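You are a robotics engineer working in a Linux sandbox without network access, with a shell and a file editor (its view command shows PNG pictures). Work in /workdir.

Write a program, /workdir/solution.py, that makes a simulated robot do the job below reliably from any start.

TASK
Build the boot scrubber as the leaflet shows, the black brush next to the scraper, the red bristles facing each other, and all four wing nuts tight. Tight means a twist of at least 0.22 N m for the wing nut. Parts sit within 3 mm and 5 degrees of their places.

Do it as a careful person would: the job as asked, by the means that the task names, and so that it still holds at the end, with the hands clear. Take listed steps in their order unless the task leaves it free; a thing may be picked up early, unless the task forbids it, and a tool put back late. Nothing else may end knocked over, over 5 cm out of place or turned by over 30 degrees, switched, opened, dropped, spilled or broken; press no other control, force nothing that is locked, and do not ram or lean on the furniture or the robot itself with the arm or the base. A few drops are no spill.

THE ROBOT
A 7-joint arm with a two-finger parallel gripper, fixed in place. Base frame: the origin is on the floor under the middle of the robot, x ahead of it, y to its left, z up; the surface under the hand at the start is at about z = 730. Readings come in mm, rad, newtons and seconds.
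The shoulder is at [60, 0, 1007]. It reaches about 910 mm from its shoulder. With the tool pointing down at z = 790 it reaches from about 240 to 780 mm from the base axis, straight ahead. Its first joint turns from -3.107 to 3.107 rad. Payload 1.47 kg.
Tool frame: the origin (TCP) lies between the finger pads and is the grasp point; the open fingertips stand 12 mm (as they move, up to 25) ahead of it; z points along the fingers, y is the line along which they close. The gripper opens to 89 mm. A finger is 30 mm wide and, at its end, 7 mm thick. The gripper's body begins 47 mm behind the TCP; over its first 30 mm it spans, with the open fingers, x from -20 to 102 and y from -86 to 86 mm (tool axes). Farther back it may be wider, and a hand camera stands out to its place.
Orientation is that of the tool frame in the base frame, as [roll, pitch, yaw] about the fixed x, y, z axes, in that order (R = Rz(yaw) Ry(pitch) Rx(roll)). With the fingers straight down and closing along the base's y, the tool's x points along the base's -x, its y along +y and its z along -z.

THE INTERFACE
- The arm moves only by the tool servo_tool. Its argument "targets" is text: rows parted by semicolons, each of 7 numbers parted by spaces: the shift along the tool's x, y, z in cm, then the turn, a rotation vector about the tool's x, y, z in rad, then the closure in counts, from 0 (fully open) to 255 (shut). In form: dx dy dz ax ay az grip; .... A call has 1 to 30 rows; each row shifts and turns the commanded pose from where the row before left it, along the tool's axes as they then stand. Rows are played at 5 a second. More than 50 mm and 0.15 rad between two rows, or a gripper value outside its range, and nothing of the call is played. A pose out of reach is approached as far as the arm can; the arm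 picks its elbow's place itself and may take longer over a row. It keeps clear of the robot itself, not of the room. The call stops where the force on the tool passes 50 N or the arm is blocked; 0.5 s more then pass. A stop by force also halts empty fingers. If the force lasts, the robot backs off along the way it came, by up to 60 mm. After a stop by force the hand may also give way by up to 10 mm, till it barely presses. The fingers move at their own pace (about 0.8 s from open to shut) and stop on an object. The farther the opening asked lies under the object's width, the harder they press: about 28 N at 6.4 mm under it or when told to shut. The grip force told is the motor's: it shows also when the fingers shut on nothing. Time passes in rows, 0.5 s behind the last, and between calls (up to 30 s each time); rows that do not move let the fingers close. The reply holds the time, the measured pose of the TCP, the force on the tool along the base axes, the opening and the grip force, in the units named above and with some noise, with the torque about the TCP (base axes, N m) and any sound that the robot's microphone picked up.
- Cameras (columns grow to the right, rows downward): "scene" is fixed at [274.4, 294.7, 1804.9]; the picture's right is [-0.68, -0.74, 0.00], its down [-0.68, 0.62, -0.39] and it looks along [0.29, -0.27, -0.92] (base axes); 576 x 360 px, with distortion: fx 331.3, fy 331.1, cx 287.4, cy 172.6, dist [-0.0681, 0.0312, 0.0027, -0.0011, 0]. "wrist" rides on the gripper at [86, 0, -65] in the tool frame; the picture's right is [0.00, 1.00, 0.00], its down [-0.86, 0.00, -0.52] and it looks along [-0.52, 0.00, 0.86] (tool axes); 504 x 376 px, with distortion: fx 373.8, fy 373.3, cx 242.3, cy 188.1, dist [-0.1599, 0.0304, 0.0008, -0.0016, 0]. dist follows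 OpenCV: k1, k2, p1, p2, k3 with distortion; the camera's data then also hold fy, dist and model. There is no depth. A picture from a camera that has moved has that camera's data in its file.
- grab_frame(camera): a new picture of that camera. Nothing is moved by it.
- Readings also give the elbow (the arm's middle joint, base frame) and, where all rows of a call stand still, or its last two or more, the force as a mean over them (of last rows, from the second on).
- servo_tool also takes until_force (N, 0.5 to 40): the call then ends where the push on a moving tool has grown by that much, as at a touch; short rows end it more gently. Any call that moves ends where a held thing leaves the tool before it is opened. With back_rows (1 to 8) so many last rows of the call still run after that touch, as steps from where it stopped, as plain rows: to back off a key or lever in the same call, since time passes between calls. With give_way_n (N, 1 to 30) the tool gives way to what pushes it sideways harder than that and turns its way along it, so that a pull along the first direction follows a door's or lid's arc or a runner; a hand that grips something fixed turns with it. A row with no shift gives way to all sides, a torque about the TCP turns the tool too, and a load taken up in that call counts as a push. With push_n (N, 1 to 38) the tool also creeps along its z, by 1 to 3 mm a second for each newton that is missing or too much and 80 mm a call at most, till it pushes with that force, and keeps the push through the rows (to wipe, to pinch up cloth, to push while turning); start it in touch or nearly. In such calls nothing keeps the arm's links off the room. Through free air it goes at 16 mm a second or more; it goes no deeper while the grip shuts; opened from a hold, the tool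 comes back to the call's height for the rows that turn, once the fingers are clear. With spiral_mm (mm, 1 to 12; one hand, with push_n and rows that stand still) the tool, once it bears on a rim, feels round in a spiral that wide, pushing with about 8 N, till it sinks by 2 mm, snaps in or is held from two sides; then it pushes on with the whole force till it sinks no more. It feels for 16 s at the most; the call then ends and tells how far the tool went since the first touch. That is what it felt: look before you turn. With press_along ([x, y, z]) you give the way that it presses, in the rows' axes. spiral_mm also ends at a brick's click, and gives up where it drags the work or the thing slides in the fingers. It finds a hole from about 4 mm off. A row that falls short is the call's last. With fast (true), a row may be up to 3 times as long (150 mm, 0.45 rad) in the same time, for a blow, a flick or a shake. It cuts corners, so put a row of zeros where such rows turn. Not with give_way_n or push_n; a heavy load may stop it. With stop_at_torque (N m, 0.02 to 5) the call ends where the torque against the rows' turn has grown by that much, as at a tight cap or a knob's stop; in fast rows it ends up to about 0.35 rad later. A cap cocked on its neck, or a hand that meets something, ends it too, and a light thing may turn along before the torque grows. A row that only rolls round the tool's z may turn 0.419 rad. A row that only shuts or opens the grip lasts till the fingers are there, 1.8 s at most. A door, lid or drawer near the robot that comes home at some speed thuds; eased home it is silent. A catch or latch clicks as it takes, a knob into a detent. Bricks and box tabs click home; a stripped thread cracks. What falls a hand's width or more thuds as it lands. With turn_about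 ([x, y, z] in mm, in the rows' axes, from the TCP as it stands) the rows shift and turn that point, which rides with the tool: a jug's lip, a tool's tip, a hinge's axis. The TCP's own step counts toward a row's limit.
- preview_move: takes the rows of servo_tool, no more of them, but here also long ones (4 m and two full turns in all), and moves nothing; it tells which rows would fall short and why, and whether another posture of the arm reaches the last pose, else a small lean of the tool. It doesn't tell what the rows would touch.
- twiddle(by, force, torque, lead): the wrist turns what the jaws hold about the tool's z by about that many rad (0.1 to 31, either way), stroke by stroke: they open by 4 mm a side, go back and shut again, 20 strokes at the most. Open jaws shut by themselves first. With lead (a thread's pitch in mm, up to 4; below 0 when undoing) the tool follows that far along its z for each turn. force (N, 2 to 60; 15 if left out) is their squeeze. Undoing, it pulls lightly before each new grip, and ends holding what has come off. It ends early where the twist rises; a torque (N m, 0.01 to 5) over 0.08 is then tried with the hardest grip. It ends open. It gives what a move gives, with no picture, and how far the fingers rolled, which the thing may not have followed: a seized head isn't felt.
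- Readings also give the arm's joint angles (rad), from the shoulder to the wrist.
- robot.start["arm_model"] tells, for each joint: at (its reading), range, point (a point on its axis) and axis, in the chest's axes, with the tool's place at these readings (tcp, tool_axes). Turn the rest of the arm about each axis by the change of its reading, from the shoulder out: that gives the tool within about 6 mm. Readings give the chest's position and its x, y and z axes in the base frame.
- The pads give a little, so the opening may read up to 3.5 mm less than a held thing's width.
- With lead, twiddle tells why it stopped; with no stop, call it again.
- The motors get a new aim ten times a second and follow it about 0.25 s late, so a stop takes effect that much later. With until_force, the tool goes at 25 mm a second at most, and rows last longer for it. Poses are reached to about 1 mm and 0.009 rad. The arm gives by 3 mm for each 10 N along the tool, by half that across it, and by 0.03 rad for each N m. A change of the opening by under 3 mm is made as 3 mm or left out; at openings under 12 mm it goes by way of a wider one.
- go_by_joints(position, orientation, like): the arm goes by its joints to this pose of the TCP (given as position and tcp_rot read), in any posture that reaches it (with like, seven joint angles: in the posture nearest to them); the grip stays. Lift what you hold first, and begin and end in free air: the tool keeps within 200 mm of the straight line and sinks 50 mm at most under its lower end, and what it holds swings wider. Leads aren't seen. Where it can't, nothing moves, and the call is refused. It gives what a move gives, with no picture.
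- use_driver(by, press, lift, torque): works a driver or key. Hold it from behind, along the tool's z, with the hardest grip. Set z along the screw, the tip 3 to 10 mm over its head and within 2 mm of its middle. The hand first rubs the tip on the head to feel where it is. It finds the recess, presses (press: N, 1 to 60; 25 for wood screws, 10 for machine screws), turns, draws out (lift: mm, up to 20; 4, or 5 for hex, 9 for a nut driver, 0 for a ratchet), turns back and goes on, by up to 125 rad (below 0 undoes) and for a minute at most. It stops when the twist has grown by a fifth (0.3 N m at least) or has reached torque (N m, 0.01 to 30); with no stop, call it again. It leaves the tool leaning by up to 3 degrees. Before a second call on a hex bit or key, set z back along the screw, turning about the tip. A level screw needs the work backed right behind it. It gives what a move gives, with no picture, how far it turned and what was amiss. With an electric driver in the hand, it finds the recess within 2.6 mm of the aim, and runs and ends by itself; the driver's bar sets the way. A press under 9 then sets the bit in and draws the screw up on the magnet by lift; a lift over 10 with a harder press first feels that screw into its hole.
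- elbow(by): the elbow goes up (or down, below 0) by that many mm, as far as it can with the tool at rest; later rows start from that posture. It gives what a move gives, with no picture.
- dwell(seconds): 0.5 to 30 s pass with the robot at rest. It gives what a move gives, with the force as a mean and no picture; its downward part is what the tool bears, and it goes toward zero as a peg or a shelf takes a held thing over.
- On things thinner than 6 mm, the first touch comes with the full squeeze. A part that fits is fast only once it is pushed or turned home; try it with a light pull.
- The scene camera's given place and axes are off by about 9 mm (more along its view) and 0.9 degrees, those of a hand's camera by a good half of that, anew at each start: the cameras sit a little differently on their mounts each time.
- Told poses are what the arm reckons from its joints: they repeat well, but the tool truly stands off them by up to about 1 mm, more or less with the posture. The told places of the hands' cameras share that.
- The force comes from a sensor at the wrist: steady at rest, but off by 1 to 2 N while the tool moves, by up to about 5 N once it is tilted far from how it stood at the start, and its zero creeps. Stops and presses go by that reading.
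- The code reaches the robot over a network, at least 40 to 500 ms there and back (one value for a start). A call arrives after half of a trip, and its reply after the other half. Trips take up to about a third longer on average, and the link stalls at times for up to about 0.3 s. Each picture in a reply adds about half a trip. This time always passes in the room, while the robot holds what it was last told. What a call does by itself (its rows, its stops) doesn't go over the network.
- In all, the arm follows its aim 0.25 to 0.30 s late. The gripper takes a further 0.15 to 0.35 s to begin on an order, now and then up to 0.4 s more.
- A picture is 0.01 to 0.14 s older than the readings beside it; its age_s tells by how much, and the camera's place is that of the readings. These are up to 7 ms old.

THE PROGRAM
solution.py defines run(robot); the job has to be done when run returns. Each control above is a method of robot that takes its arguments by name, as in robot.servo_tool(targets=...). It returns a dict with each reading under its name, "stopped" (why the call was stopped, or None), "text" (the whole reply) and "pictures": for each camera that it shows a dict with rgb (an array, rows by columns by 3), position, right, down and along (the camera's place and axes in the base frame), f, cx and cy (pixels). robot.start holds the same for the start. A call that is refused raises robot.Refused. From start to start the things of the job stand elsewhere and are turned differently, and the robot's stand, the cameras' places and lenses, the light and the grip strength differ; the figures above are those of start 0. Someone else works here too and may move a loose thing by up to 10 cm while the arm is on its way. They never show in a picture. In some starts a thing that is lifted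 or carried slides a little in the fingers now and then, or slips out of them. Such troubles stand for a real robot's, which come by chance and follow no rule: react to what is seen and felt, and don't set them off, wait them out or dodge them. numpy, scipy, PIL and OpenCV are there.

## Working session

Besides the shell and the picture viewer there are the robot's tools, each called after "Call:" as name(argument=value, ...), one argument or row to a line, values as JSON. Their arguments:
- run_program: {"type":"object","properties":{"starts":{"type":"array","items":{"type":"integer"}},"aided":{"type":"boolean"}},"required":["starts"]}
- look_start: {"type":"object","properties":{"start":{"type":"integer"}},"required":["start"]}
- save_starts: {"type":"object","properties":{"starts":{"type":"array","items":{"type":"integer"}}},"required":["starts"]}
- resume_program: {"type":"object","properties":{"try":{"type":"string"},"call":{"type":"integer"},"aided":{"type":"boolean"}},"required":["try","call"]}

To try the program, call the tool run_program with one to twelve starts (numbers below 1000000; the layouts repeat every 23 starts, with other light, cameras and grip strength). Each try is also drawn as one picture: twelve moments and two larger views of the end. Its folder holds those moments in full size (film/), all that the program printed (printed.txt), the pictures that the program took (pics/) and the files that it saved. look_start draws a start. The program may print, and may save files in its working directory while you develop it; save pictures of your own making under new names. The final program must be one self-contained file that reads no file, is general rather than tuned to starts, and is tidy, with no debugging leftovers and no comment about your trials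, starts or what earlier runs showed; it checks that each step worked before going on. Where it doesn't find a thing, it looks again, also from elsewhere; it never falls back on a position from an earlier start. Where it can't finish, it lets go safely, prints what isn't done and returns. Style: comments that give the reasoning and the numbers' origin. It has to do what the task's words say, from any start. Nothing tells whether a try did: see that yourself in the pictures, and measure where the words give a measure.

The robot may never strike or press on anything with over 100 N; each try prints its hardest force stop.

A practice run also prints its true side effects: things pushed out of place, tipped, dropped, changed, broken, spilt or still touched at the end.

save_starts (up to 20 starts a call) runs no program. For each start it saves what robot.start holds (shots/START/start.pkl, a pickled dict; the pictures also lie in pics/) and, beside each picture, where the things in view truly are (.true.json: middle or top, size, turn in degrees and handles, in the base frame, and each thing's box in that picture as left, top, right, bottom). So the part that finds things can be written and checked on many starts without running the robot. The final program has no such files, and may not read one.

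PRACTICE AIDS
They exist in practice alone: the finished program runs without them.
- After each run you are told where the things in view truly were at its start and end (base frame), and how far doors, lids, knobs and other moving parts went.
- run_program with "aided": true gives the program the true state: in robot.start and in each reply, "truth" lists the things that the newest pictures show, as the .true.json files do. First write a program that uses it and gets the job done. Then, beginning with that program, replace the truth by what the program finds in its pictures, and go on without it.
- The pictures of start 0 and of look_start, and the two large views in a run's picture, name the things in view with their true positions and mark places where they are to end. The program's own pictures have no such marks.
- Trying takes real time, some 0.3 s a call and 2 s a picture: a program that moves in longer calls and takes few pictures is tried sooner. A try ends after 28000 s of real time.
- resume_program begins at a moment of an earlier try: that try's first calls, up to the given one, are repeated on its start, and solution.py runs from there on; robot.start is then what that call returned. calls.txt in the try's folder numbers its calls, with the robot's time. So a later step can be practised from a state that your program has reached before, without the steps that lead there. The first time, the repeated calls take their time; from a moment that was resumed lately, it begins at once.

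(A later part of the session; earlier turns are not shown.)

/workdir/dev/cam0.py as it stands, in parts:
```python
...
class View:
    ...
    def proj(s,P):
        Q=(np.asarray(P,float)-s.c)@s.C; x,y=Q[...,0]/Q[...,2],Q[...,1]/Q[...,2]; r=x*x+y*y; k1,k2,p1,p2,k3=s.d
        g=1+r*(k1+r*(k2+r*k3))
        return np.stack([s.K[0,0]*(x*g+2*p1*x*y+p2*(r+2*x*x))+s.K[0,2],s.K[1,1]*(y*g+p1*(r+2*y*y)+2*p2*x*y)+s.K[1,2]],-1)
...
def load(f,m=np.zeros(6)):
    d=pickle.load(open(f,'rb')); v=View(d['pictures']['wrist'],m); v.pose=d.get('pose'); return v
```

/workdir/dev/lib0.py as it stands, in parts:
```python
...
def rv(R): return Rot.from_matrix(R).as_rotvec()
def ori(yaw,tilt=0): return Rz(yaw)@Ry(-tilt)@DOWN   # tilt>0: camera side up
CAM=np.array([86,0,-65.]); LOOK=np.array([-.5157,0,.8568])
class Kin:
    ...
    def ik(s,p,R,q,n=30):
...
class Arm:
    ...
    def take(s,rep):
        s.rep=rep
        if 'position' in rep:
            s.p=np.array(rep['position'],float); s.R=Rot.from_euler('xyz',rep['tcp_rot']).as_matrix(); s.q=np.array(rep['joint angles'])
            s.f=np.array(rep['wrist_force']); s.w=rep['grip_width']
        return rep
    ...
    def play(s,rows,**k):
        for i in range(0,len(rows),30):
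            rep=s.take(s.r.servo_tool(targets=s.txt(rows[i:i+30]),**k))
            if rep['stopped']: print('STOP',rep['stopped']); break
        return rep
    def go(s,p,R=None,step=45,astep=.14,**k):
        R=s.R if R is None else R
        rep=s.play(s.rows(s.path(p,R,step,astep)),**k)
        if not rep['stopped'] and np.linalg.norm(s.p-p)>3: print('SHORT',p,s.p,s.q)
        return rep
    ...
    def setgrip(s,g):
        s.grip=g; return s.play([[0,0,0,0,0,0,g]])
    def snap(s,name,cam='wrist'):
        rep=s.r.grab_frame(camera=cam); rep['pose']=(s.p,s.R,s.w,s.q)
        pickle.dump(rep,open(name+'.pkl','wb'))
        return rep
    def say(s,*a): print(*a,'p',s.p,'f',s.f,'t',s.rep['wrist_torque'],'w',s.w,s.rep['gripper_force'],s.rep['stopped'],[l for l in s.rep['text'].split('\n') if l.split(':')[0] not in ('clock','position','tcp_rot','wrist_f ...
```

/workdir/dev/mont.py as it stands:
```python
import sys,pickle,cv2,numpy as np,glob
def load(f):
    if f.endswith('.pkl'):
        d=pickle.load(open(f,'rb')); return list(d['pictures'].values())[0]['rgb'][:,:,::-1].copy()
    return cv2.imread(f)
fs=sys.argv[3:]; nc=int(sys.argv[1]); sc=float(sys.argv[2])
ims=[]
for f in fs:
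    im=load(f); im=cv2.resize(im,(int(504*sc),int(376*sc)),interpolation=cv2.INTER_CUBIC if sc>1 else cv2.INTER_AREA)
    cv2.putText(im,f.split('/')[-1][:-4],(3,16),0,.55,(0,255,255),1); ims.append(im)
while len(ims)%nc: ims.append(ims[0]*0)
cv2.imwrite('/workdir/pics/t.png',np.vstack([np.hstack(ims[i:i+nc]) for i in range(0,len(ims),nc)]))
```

View /workdir/pics/t.png

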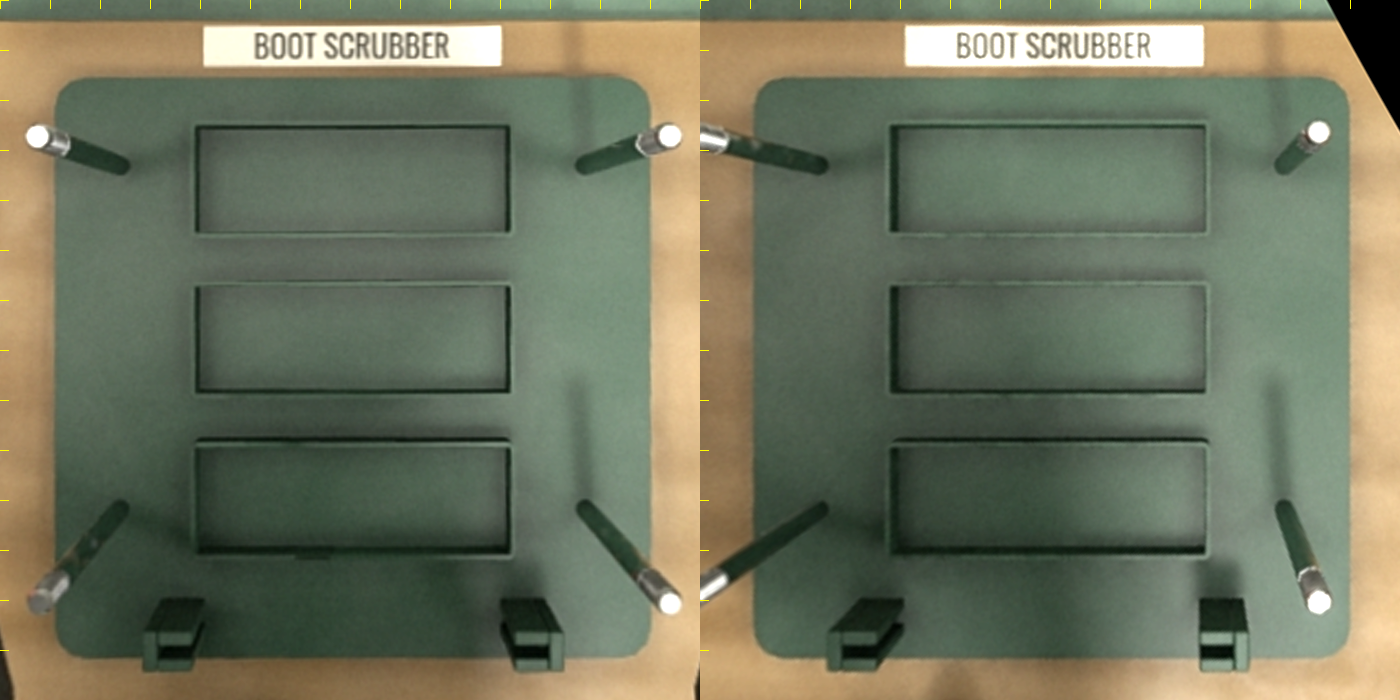

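```bash
cd /workdir/dev; python3 - <<'E'
from cam0 import *
m=np.load('../runs/005_start0/mount.npy')
V={i:load(f'../runs/005_start0/v{i:02d}.pkl',m) for i in range(28)}
def crop(i,P,r=30,sc=5,lines=()):
    v=V[i]; u=v.proj(P); M=np.array([[sc,0,-sc*(u[0]-r)],[0,sc,-sc*(u[1]-r)]])
    im=cv2.warpAffine(v.rgb,M,(2*r*sc,2*r*sc),flags=cv2.INTER_CUBIC); im=(255*(im/255.)**.7).astype(np.uint8)
    for L in lines:
        w=v.proj(L)*sc+M[:,2]; cv2.polylines(im,[np.int32(w*16)],False,(255,0,255),1,cv2.LINE_AA,4)
    return im
def circ(c,r): a=np.linspace(0,2*np.pi,40); return np.c_[c[0]+r*np.cos(a),c[1]+r*np.sin(a),c[2]+0*a]
rows=[]
r=[]
for i,(x,y) in [(6,(617,-101)),(7,(617,-101)),(9,(617,83)),(8,(617,83)),(11,(753,-101)),(19,(617,-101))]:
    r.append(crop(i,[x,y,825],lines=[circ([x,y,835],3),circ([x,y,818],4)]))
rows.append(np.hstack(r)); r=[]
def rect(x0,x1,y0,y1,z): return np.array([[x0,y0,z],[x1,y0,z],[x1,y1,z],[x0,y1,z],[x0,y0,z]])
for i,y in [(6,-77),(7,-77),(9,59),(8,59),(19,-77),(3,59)]:
    r.append(crop(i,[572,y,762],lines=[rect(565,579,y-8,y+8,772)]))
rows.append(np.hstack(r)); r=[]
for i,(x,y) in [(6,(600,-70)),(7,(642,-70)),(7,(600,-70)),(9,(600,52)),(8,(642,52)),(11,(769,-70))]:
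    r.append(crop(i,[x,y,750],lines=[rect(xx-21,xx+21,-70,52,753) for xx in(621,685,748)]))
rows.append(np.hstack(r))
cv2.imwrite('../pics/t.png',np.vstack(rows)[:,:,::-1])
E
```

```text
(no output)
```

View /workdir/pics/t.png

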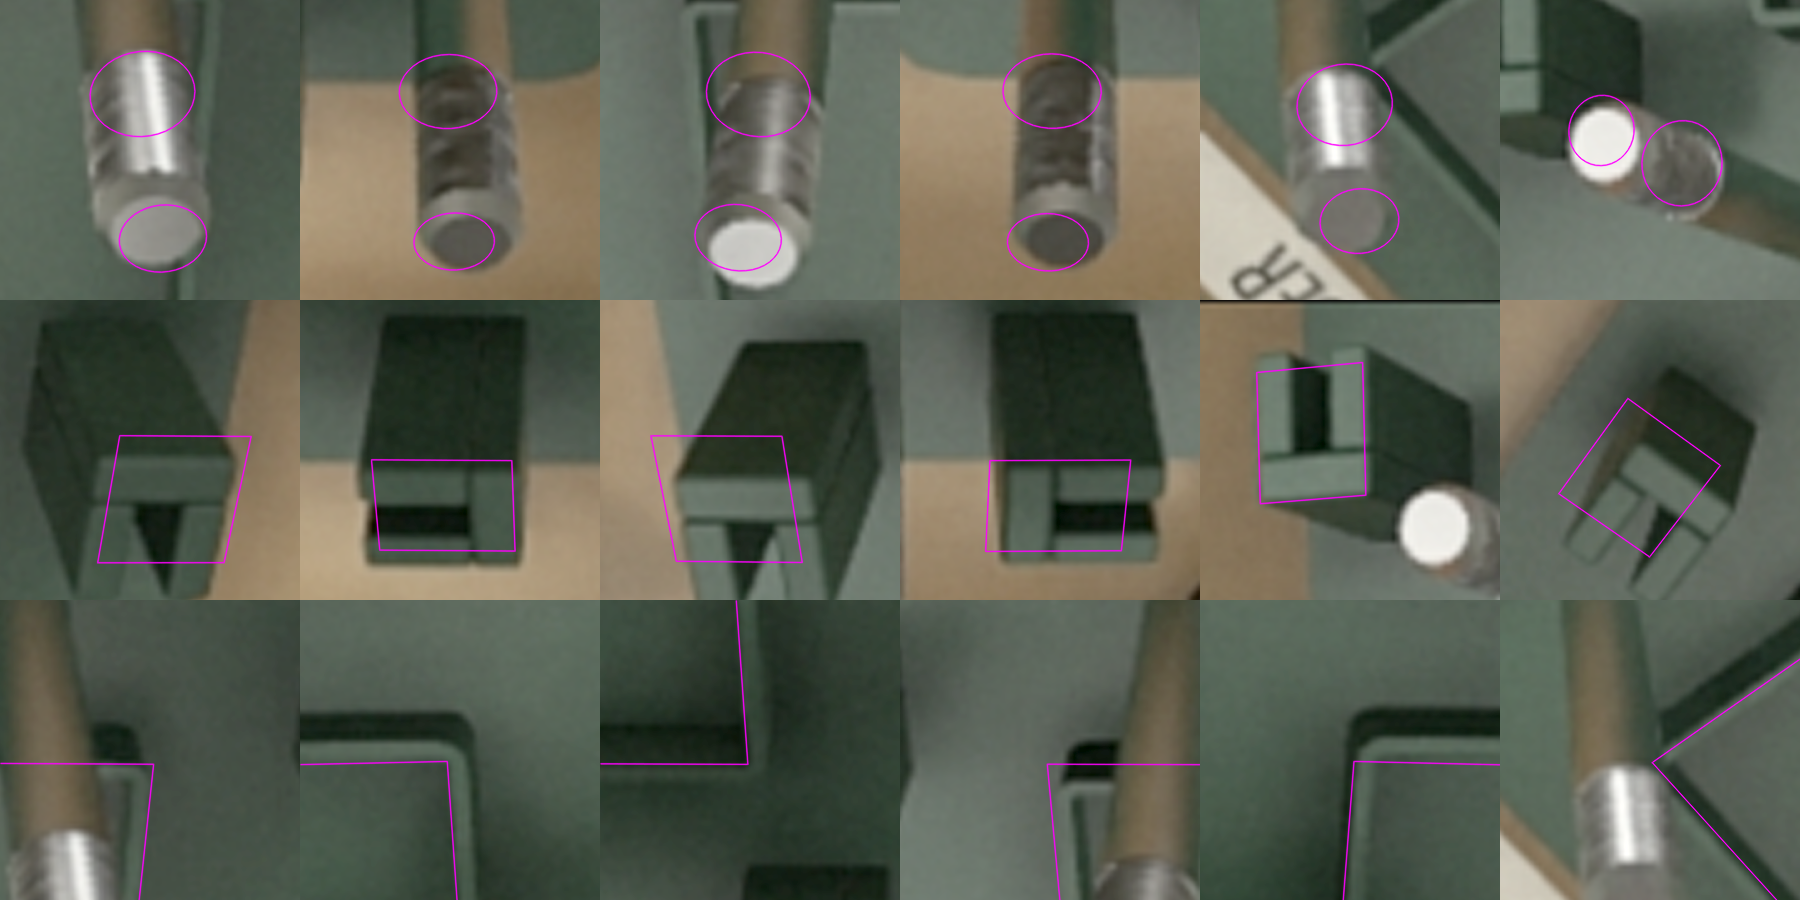

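```bash
cd /workdir; cat >> dev/lib0.py <<'E'
def tip(w): return 25.3-55+np.sqrt(55**2-(w/2-8.5)**2)
def G(w): return int(np.clip(round((89-w)/.349),0,255))
def tr(rep,name,near=None):
    L=[t for t in rep['truth'] if name in t['name']] if isinstance(rep['truth'],list) else []
    if near is not None: L=sorted(L,key=lambda t:np.linalg.norm(np.array(t['centre'])-near))[:1]
    return [{k:v for k,v in t.items() if k not in('box','name','size')} for t in L]
E
cat dev/lib0.py > solution.py; cat >> solution.py <<'E'
def run(robot):
    a=Arm(robot)
    a.go([560,-150,950],ori(0)); a.go([660,-9,950],ori(0,10)); r=a.snap('b0')
    print([t for t in r['truth'] if 'scrubber' in t['name']])
    a.grip=G(45); a.go([518,-232,850],ori(90)); a.go([518,-232,800]); r=a.snap('n0'); print(tr(r,'nut',a.p))
    a.go([518,-232,745+25.3],step=5); a.say('down'); a.snap('n1')
    a.setgrip(255); a.say('shut'); a.snap('n2')
    a.go([518,-232,900],step=20); r=a.snap('n3'); print(tr(r,'nut',a.p))
    S=np.array([617,-101.5,0.])
    a.go(S+[0,0,900]); a.go(S+[0,0,870]); a.go(S+[0,0,870]); r=a.snap('n4'); print(tr(r,'nut',a.p)); a.say('over')
    a.go(S+[0,0,852],step=1,until_force=2); a.say('touch'); r=a.snap('n5'); print(tr(r,'nut',a.p))
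    a.play([[0,0,0,0,0,0,255]]*5,push_n=8,spiral_mm=3); a.say('spiral'); r=a.snap('n6'); print(tr(r,'nut',a.p))
    for k in range(3):
        a.play([[0,0,0,0,0,.25,255]]*4,push_n=5); a.say('turn'); r=a.snap('n7%d'%k); print(tr(r,'nut',a.p),a.q[6])
    a.setgrip(G(55)); a.say('open'); r=a.snap('n8'); print(tr(r,'nut',a.p))
E
```

```text
(no output)
```

Call:
run_program(
  starts=[20],
  aided=true,
)

```text
start 20: the program ran to its end; ended at 41 s after 28 calls; force stops 0; side effects: none; picture: runs/006_start20/film.png
truly, at the start (base frame, mm): black sole brush middle [778.0, -309.0, 760.0], turned -90.0 degrees; brown sole brush middle [706.0, -309.0, 760.0], turned -90.0 degrees; brown sole brush middle [634.0, -309.0, 760.0], turned -90.0 degrees; mud scraper middle [573.0, -309.0, 766.0], turned -90.0 degrees; side brush middle [698.0, 338.0, 758.0], turned -90.0 degrees; clamp strip middle [698.0, 163.0, 751.0], turned -90.0 degrees; side brush middle [698.0, 246.0, 758.0], turned -90.0 degrees; clamp strip middle [698.0, -181.0, 751.0], turned -90.0 degrees; spacer tube middle [548.0, 407.0, 739.0], turned 1.0 degrees; spacer tube middle [533.0, 290.0, 759.0], turned -90.0 degrees; spacer tube middle [568.0, 249.0, 759.0], turned 27.0 degrees; spacer tube middle [519.0, 119.0, 759.0], turned 37.0 degrees; wing nut middle [547.0, -184.0, 749.0], turned 18.0 degrees; wing nut middle [518.0, -232.0, 751.0], turned -90.0 degrees; wing nut middle [436.0, -255.0, 738.0], turned -137.0 degrees; wing nut middle [506.0, -366.0, 749.0], turned -21.0 degrees
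truly, at the end (base frame, mm): black sole brush middle [778.0, -309.0, 760.0], turned -90.0 degrees; brown sole brush middle [706.0, -309.0, 760.0], turned -90.0 degrees; brown sole brush middle [634.0, -309.0, 760.0], turned -90.0 degrees; mud scraper middle [573.0, -309.0, 766.0], turned -90.0 degrees; side brush middle [698.0, 338.0, 758.0], turned -90.0 degrees; clamp strip middle [698.0, 163.0, 751.0], turned -90.0 degrees; side brush middle [698.0, 246.0, 758.0], turned -90.0 degrees; clamp strip middle [698.0, -181.0, 751.0], turned -90.0 degrees; spacer tube middle [548.0, 407.0, 739.0], turned 1.0 degrees; spacer tube middle [533.0, 290.0, 759.0], turned -90.0 degrees; spacer tube middle [568.0, 249.0, 759.0], turned 27.0 degrees; spacer tube middle [519.0, 119.0, 759.0], turned 37.0 degrees; wing nut middle [550.0, -183.0, 749.0], turned 18.0 degrees; wing nut middle [617.0, -101.0, 838.0], turned 118.0 degrees; wing nut middle [436.0, -255.0, 738.0], turned -137.0 degrees; wing nut middle [508.0, -367.0, 749.0], turned -21.0 degrees
.0, 762.0]}]
down p [ 518.8 -231.2  770.6] f [0.2 0.  0.1] t [0.01, 0.02, 0.0] w 44.8 0.1 None []
shut p [ 518.7 -231.1  770.7] f [0.2 0.  0.3] t [0.0, 0.02, 0.0] w 16.0 20.2 None ['mean force: [0.2, 0.04, 0.2]']
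[{'centre': [518.0, -234.0, 882.0], 'yaw': -90.0, 'tilt': 0, 'foot_top_z': [871.0, 892.0]}]
[{'centre': [617.0, -103.0, 851.0], 'yaw': -90.0, 'tilt': 0, 'foot_top_z': [840.0, 861.0]}]
over p [ 617.  -102.4  869.5] f [0.  0.1 0. ] t [-0.02, 0.0, 0.0] w 16.0 19.8 None []
STOP stopped in row 9: the force on the tool changed by as much as was asked; the commanded pose now lies on the row's line, as far along as the tool got
touch p [ 617.2 -102.6  864.5] f [0.1 0.  0.5] t [-0.01, 0.03, 0.0] w 16.0 19.8 stopped in row 9: the force on the tool changed by as much as was asked; the commanded pose now lies on the row's line, as far along as the tool got ["stopped in row 9: the force on the tool changed by as much as was asked; the commanded pose now lies on the row's line, as far along as the tool got"]
[{'centre': [617.0, -103.0, 845.0], 'yaw': -90.0, 'tilt': 0, 'foot_top_z': [835.0, 856.0]}]
STOP stopped in row 5: it sank and bears again, or is held from two sides; the commanded pose is now the measured one
spiral p [ 617.3 -102.6  858. ] f [0.  0.1 1. ] t [-0.04, 0.0, 0.0] w 16.0 19.7 stopped in row 5: it sank and bears again, or is held from two sides; the commanded pose is now the measured one ['mean force: [-1.38, -0.21, 6.08]', 'the tool went since the first touch: [-0.3, 0.3, -5.9]', 'stopped in row 5: it sank and bears again, or is held from two sides; the commanded pose is now the measured one']
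[{'centre': [617.0, -105.0, 840.0], 'yaw': -86.0, 'tilt': 28, 'foot_top_z': [821.0, 858.0]}]
turn p [ 617.1 -101.2  855.5] f [-2.1  2.   1.4] t [0.11, 0.1, 0.0] w 15.2 19.9 None []
[{'centre': [617.0, -101.0, 839.0], 'yaw': -128.0, 'tilt': 0, 'foot_top_z': [828.0, 849.0]}] -0.34
turn p [ 617.1 -101.   855.2] f [-3.6  3.4  4.6] t [-0.03, 0.04, 0.04] w 14.8 20.2 None []
[{'centre': [617.0, -101.0, 839.0], 'yaw': 176.0, 'tilt': 0, 'foot_top_z': [828.0, 849.0]}] 0.588
turn p [ 617.1 -100.9  855. ] f [-1.4  3.3  3.3] t [-0.01, 0.12, 0.04] w 14.8 20.1 None []
[{'centre': [617.0, -101.0, 838.0], 'yaw': 119.0, 'tilt': 0, 'foot_top_z': [828.0, 849.0]}] 1.524
open p [ 617.1 -101.   855. ] f [0.1 0.1 0.1] t [-0.02, 0.0, 0.01] w 55.1 0.2 None ['mean force: [0.3, 0.09, 0.17]']
[{'centre': [617.0, -101.0, 838.0], 'yaw': 118.0, 'tilt': 0, 'foot_top_z': [828.0, 849.0]}]
```

```bash
cd /workdir; d=$(ls -d runs/* | tail -1); cut -c1-420 $d/printed.txt | head -8; python3 dev/mont.py 4 .85 $d/n*.pkl
```

```text
[]
[{'centre': [518.0, -232.0, 751.0], 'yaw': -90.0, 'tilt': 0, 'foot_top_z': [741.0, 762.0]}]
down p [ 518.8 -231.2  770.6] f [0.2 0.  0.1] t [0.01, 0.02, 0.0] w 44.8 0.1 None []
shut p [ 518.7 -231.1  770.7] f [0.2 0.  0.3] t [0.0, 0.02, 0.0] w 16.0 20.2 None ['mean force: [0.2, 0.04, 0.2]']
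[{'centre': [518.0, -234.0, 882.0], 'yaw': -90.0, 'tilt': 0, 'foot_top_z': [871.0, 892.0]}]
[{'centre': [617.0, -103.0, 851.0], 'yaw': -90.0, 'tilt': 0, 'foot_top_z': [840.0, 861.0]}]
over p [ 617.  -102.4  869.5] f [0.  0.1 0. ] t [-0.02, 0.0, 0.0] w 16.0 19.8 None []
STOP stopped in row 9: the force on the tool changed by as much as was asked; the commanded pose now lies on the row's line, as far along as the tool got
```

View /workdir/pics/t.png

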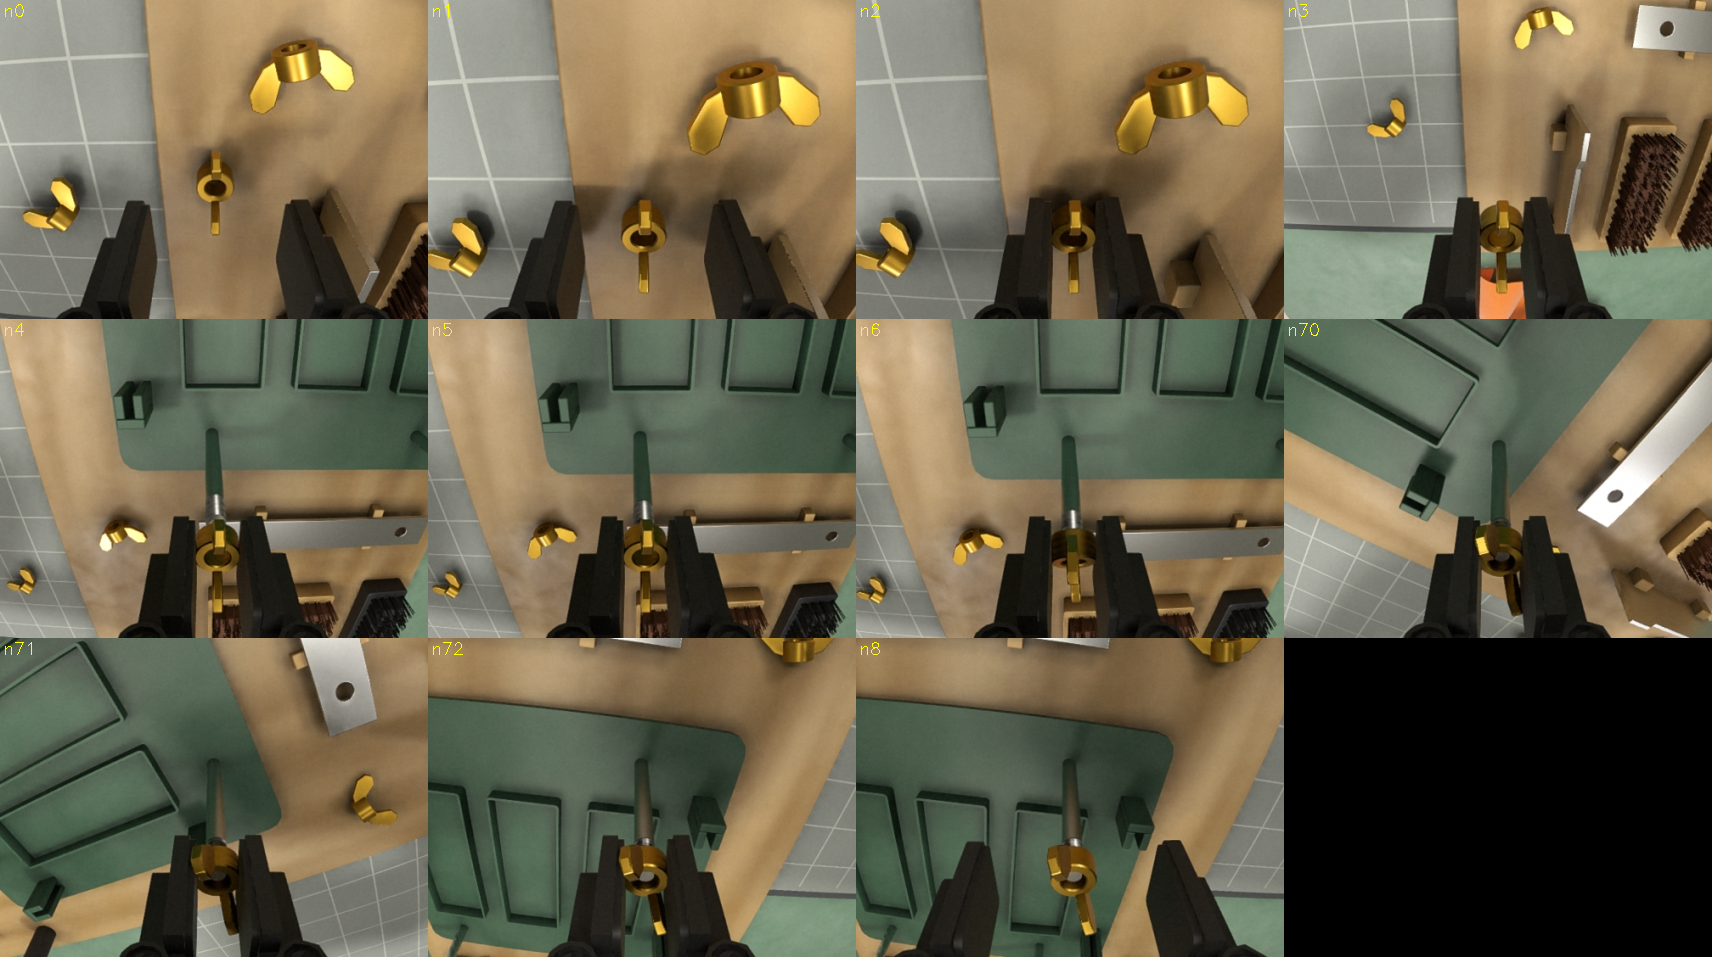

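```bash
cd /workdir; cat dev/lib0.py > solution.py; cat >> solution.py <<'E'
import time
def run(robot):
    a=Arm.__new__(Arm); a.r=robot; a.grip=G(55); a.kin=Kin(pickle.load(open('/workdir/shots/20/start.pkl','rb'))) if False else None
    a.play([[0,0,0,0,0,0,a.grip]])
    t0=time.time()
    for k in range(3):
        r=a.take(robot.twiddle(by=12.0,force=15,torque=.3,lead=1.25)); a.say('tw',r['clock'],a.q[6]); r=a.snap('n%d'%k); print(tr(r,'nut',a.p),time.time()-t0)
    a.grip=G(55)
    a.play([[0,0,-2,0,0,0,a.grip]]*2)
    for d in [(.03,0,0),(.03,0,0),(.03,0,0),(-.03,0,0),(-.03,0,0),(-.03,0,0),(0,.03,0),(0,.03,0),(0,.03,0),(0,-.05,0),(0,-.05,0),(0,0,.05),(0,0,-.05),(1,0,0),(-1,0,0),(0,1,0),(0,-1,0),(0,0,0)]:
        p=a.p.copy(); R=a.R.copy(); a.play([[*d,0,0,0,a.grip]]); print(np.array(d)*10,R.T@(a.p-p),1000*rv(R.T@a.R))
    print(time.time()-t0)
E
```

```text
(no output)
```

Call:
resume_program(
  try="runs/006_start20",
  call=27,
  aided=true,
)

```text
start 20: the program ran to its end; ended at 247 s after 26 calls; force stops 0; side effects: none; picture: runs/007_start20/film.png
truly, at the start (base frame, mm): black sole brush middle [778.0, -309.0, 760.0], turned -90.0 degrees; brown sole brush middle [706.0, -309.0, 760.0], turned -90.0 degrees; brown sole brush middle [634.0, -309.0, 760.0], turned -90.0 degrees; mud scraper middle [573.0, -309.0, 766.0], turned -90.0 degrees; side brush middle [698.0, 338.0, 758.0], turned -90.0 degrees; clamp strip middle [698.0, 163.0, 751.0], turned -90.0 degrees; side brush middle [698.0, 246.0, 758.0], turned -90.0 degrees; clamp strip middle [698.0, -181.0, 751.0], turned -90.0 degrees; spacer tube middle [548.0, 407.0, 739.0], turned 1.0 degrees; spacer tube middle [533.0, 290.0, 759.0], turned -90.0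 degrees; spacer tube middle [568.0, 249.0, 759.0], turned 27.0 degrees; spacer tube middle [519.0, 119.0, 759.0], turned 37.0 degrees; wing nut middle [547.0, -184.0, 749.0], turned 18.0 degrees; wing nut middle [518.0, -232.0, 751.0], turned -90.0 degrees; wing nut middle [436.0, -255.0, 738.0], turned -137.0 degrees; wing nut middle [506.0, -366.0, 749.0], turned -21.0 degrees
truly, at the end (base frame, mm): black sole brush middle [778.0, -309.0, 760.0], turned -90.0 degrees; brown sole brush middle [706.0, -309.0, 760.0], turned -90.0 degrees; brown sole brush middle [634.0, -309.0, 760.0], turned -90.0 degrees; mud scraper middle [573.0, -309.0, 766.0], turned -90.0 degrees; side brush middle [698.0, 338.0, 758.0], turned -90.0 degrees; clamp strip middle [698.0, 163.0, 751.0], turned -90.0 degrees; side brush middle [698.0, 246.0, 758.0], turned -90.0 degrees; clamp strip middle [698.0, -181.0, 751.0], turned -90.0 degrees; spacer tube middle [548.0, 407.0, 739.0], turned 1.0 degrees; spacer tube middle [533.0, 290.0, 759.0], turned -90.0 degrees; spacer tube middle [568.0, 249.0, 759.0], turned 27.0 degrees; spacer tube middle [519.0, 119.0, 759.0], turned 37.0 degrees; wing nut middle [550.0, -183.0, 749.0], turned 18.0 degrees; wing nut middle [617.0, -101.0, 831.0], turned -113.0 degrees; wing nut middle [436.0, -255.0, 738.0], turned -137.0 degrees; wing nut middle [508.0, -367.0, 749.0], turned -21.0 degrees
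tw 99.7 1.208 p [ 616.8 -100.3  852.9] f [ 0.2  0.  -0.1] t [0.0, 0.02, 0.0] w 43.3 0.1 None ['mean force: [0.04, -0.07, 0.1]', 'fingers rolled: 12.008', 'strokes: 5']
[{'centre': [617.0, -101.0, 836.0], 'yaw': 151.0, 'tilt': 0, 'foot_top_z': [826.0, 847.0]}] 114.92209005355835
tw 157.8 0.682 p [ 616.4 -101.   851.1] f [0.  0.1 0. ] t [-0.02, -0.02, -0.01] w 43.3 0.1 None ['mean force: [0.13, 0.11, 0.05]', 'fingers rolled: 12.008', 'strokes: 6']
[{'centre': [617.0, -101.0, 834.0], 'yaw': -177.0, 'tilt': 0, 'foot_top_z': [823.0, 844.0]}] 219.61870861053467
tw 225.4 2.159 p [617.2 -99.8 848.5] f [ 0.2 -0.1 -0.1] t [0.01, 0.02, -0.01] w 44.1 0.0 the twist at the wrist rose to the torque asked for ['mean force: [0.26, -0.05, -0.02]', 'fingers rolled: 10.996', 'strokes: 7', 'stopped: the twist at the wrist rose to the torque asked for']
[{'centre': [617.0, -101.0, 831.0], 'yaw': -113.0, 'tilt': 0, 'foot_top_z': [821.0, 842.0]}] 343.4386339187622
[0.3 0.  0. ] [-0.09  0.03  0.1 ] [0. 0. 0.]
[0.3 0.  0. ] [0.69 0.52 0.08] [-0.06  0.01 -2.  ]
[0.3 0.  0. ] [ 0.07 -0.13 -0.  ] [ 0.06 -0.01  2.  ]
[-0.3  0.   0. ] [0. 0. 0.] [0. 0. 0.]
[-0.3  0.   0. ] [ 0.03  0.1  -0.  ] [0. 0. 0.]
[-0.3  0.   0. ] [-1.01 -0.52 -0.07] [0. 0. 0.]
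[0.  0.3 0. ] [0. 0. 0.] [0. 0. 0.]
[0.  0.3 0. ] [-0.2   1.01  0.21] [-0.06  0.01 -2.  ]
[0.  0.3 0. ] [ 0.1  -0.03 -0.  ] [ 0.06 -0.01  2.  ]
[ 0.  -0.5  0. ] [0. 0. 0.] [0. 0. 0.]
[ 0.  -0.5  0. ] [ 0.3  -1.04 -0.21] [0. 0. 0.]
[0.  0.  0.5] [0.03 0.31 1.2 ] [0. 0. 0.]
[ 0.   0.  -0.5] [-0.06 -0.09 -1.  ] [0. 0. 0.]
[10  0  0] [ 9.48  0.16 -0.28] [0. 0. 0.]
[-10   0   0] [-8.62 -0.11  0.56] [-2.    2.    0.01]
[ 0 10  0] [-0.61 10.05  0.17] [ 2.   -2.   -0.01]
[  0 -10   0] [-0.36 -9.11 -0.02] [-2.06  0.01 -2.  ]
[0 0 0] [ 0.16 -0.16 -0.01] [ 2. -0.  0.]
361.7894620895386
```

```bash
cd /workdir; d=$(ls -d runs/* | tail -1); cut -c1-420 $d/printed.txt | head -8; python3 dev/mont.py 4 .85 $d/n*.pkl
```

```text
tw 99.7 1.208 p [ 616.8 -100.3  852.9] f [ 0.2  0.  -0.1] t [0.0, 0.02, 0.0] w 43.3 0.1 None ['mean force: [0.04, -0.07, 0.1]', 'fingers rolled: 12.008', 'strokes: 5']
[{'centre': [617.0, -101.0, 836.0], 'yaw': 151.0, 'tilt': 0, 'foot_top_z': [826.0, 847.0]}] 114.92209005355835
tw 157.8 0.682 p [ 616.4 -101.   851.1] f [0.  0.1 0. ] t [-0.02, -0.02, -0.01] w 43.3 0.1 None ['mean force: [0.13, 0.11, 0.05]', 'fingers rolled: 12.008', 'strokes: 6']
[{'centre': [617.0, -101.0, 834.0], 'yaw': -177.0, 'tilt': 0, 'foot_top_z': [823.0, 844.0]}] 219.61870861053467
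tw 225.4 2.159 p [617.2 -99.8 848.5] f [ 0.2 -0.1 -0.1] t [0.01, 0.02, -0.01] w 44.1 0.0 the twist at the wrist rose to the torque asked for ['mean force: [0.26, -0.05, -0.02]', 'fingers rolled: 10.996', 'strokes: 7', 'stopped: the twist at the wrist rose to the torque asked for']
[{'centre': [617.0, -101.0, 831.0], 'yaw': -113.0, 'tilt': 0, 'foot_top_z': [821.0, 842.0]}] 343.4386339187622
[0.3 0.  0. ] [-0.09  0.03  0.1 ] [0. 0. 0.]
[0.3 0.  0. ] [0.69 0.52 0.08] [-0.06  0.01 -2.  ]
```

View /workdir/pics/t.png

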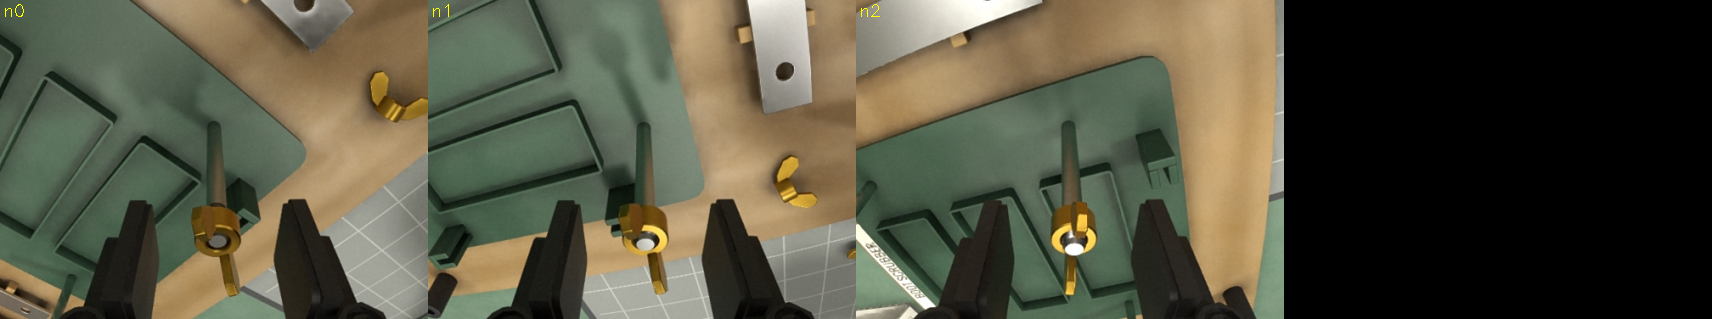

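```bash
cd /workdir
cat dev/lib0.py > solution.py; cat >> solution.py <<'E'
import time
def run(robot):
    t0=time.time(); print('t0',t0)
    a=Arm(robot)
    T=robot.start['truth']
    y0=[t for t in T if 'scraper' in t['name']][0]['centre'][1]+300
    def look(T,d,yaw,tilt,name,g=None,how='fast'):
        R=ori(yaw,tilt); p=np.array(T)-R@(CAM+d*LOOK); c=a.rep['clock']; t1=time.time()
        if g is not None: a.grip=g
        if how=='joints':
            q,e=a.kin.ik(p,R,[np.arctan2(p[1],p[0]-60),.2,0,1.8,0,1,np.clip(np.arctan2(p[1],p[0]-60)-np.radians(yaw),-3,3)])
            a.take(robot.go_by_joints(position=list(map(float,p)),orientation=list(map(float,Rot.from_matrix(R).as_euler('xyz'))),like=list(map(float,q))))
        elif how=='fast': a.go(p,R,step=100,astep=.3,fast=True)
        else: a.go(p,R)
        t2=time.time(); a.snap(name); print(name,how,'%.1f sim %.1f real %.1f pic'%(a.rep['clock']-c,t2-t1,time.time()-t2),a.p-p,1000*rv(R.T@a.R),a.q)
    look([630,0,740],340,0,31,'o0',how='joints')
    B=[673,y0,745]
    look(B,330,0,25,'c0',255)
    look(B,290,100,10,'c1',140)
    look(B,290,-110,10,'c2',0,'joints')
    look(B,300,-40,10,'c3',200)
    look([630,y0-300,740],340,0,31,'o1',255,'slow')
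    look([480,y0-260,740],260,0,15,'o2',0)
    look([740,y0-300,750],290,-25,35,'o3',0)
    look([570,y0-300,770],210,0,10,'o4',0)
    look([630,y0+290,740],340,0,31,'o5',255)
    look([500,y0+250,740],260,0,15,'o6',0)
    print('t1',time.time(),time.time()-t0)
E
```

```text
(no output)
```

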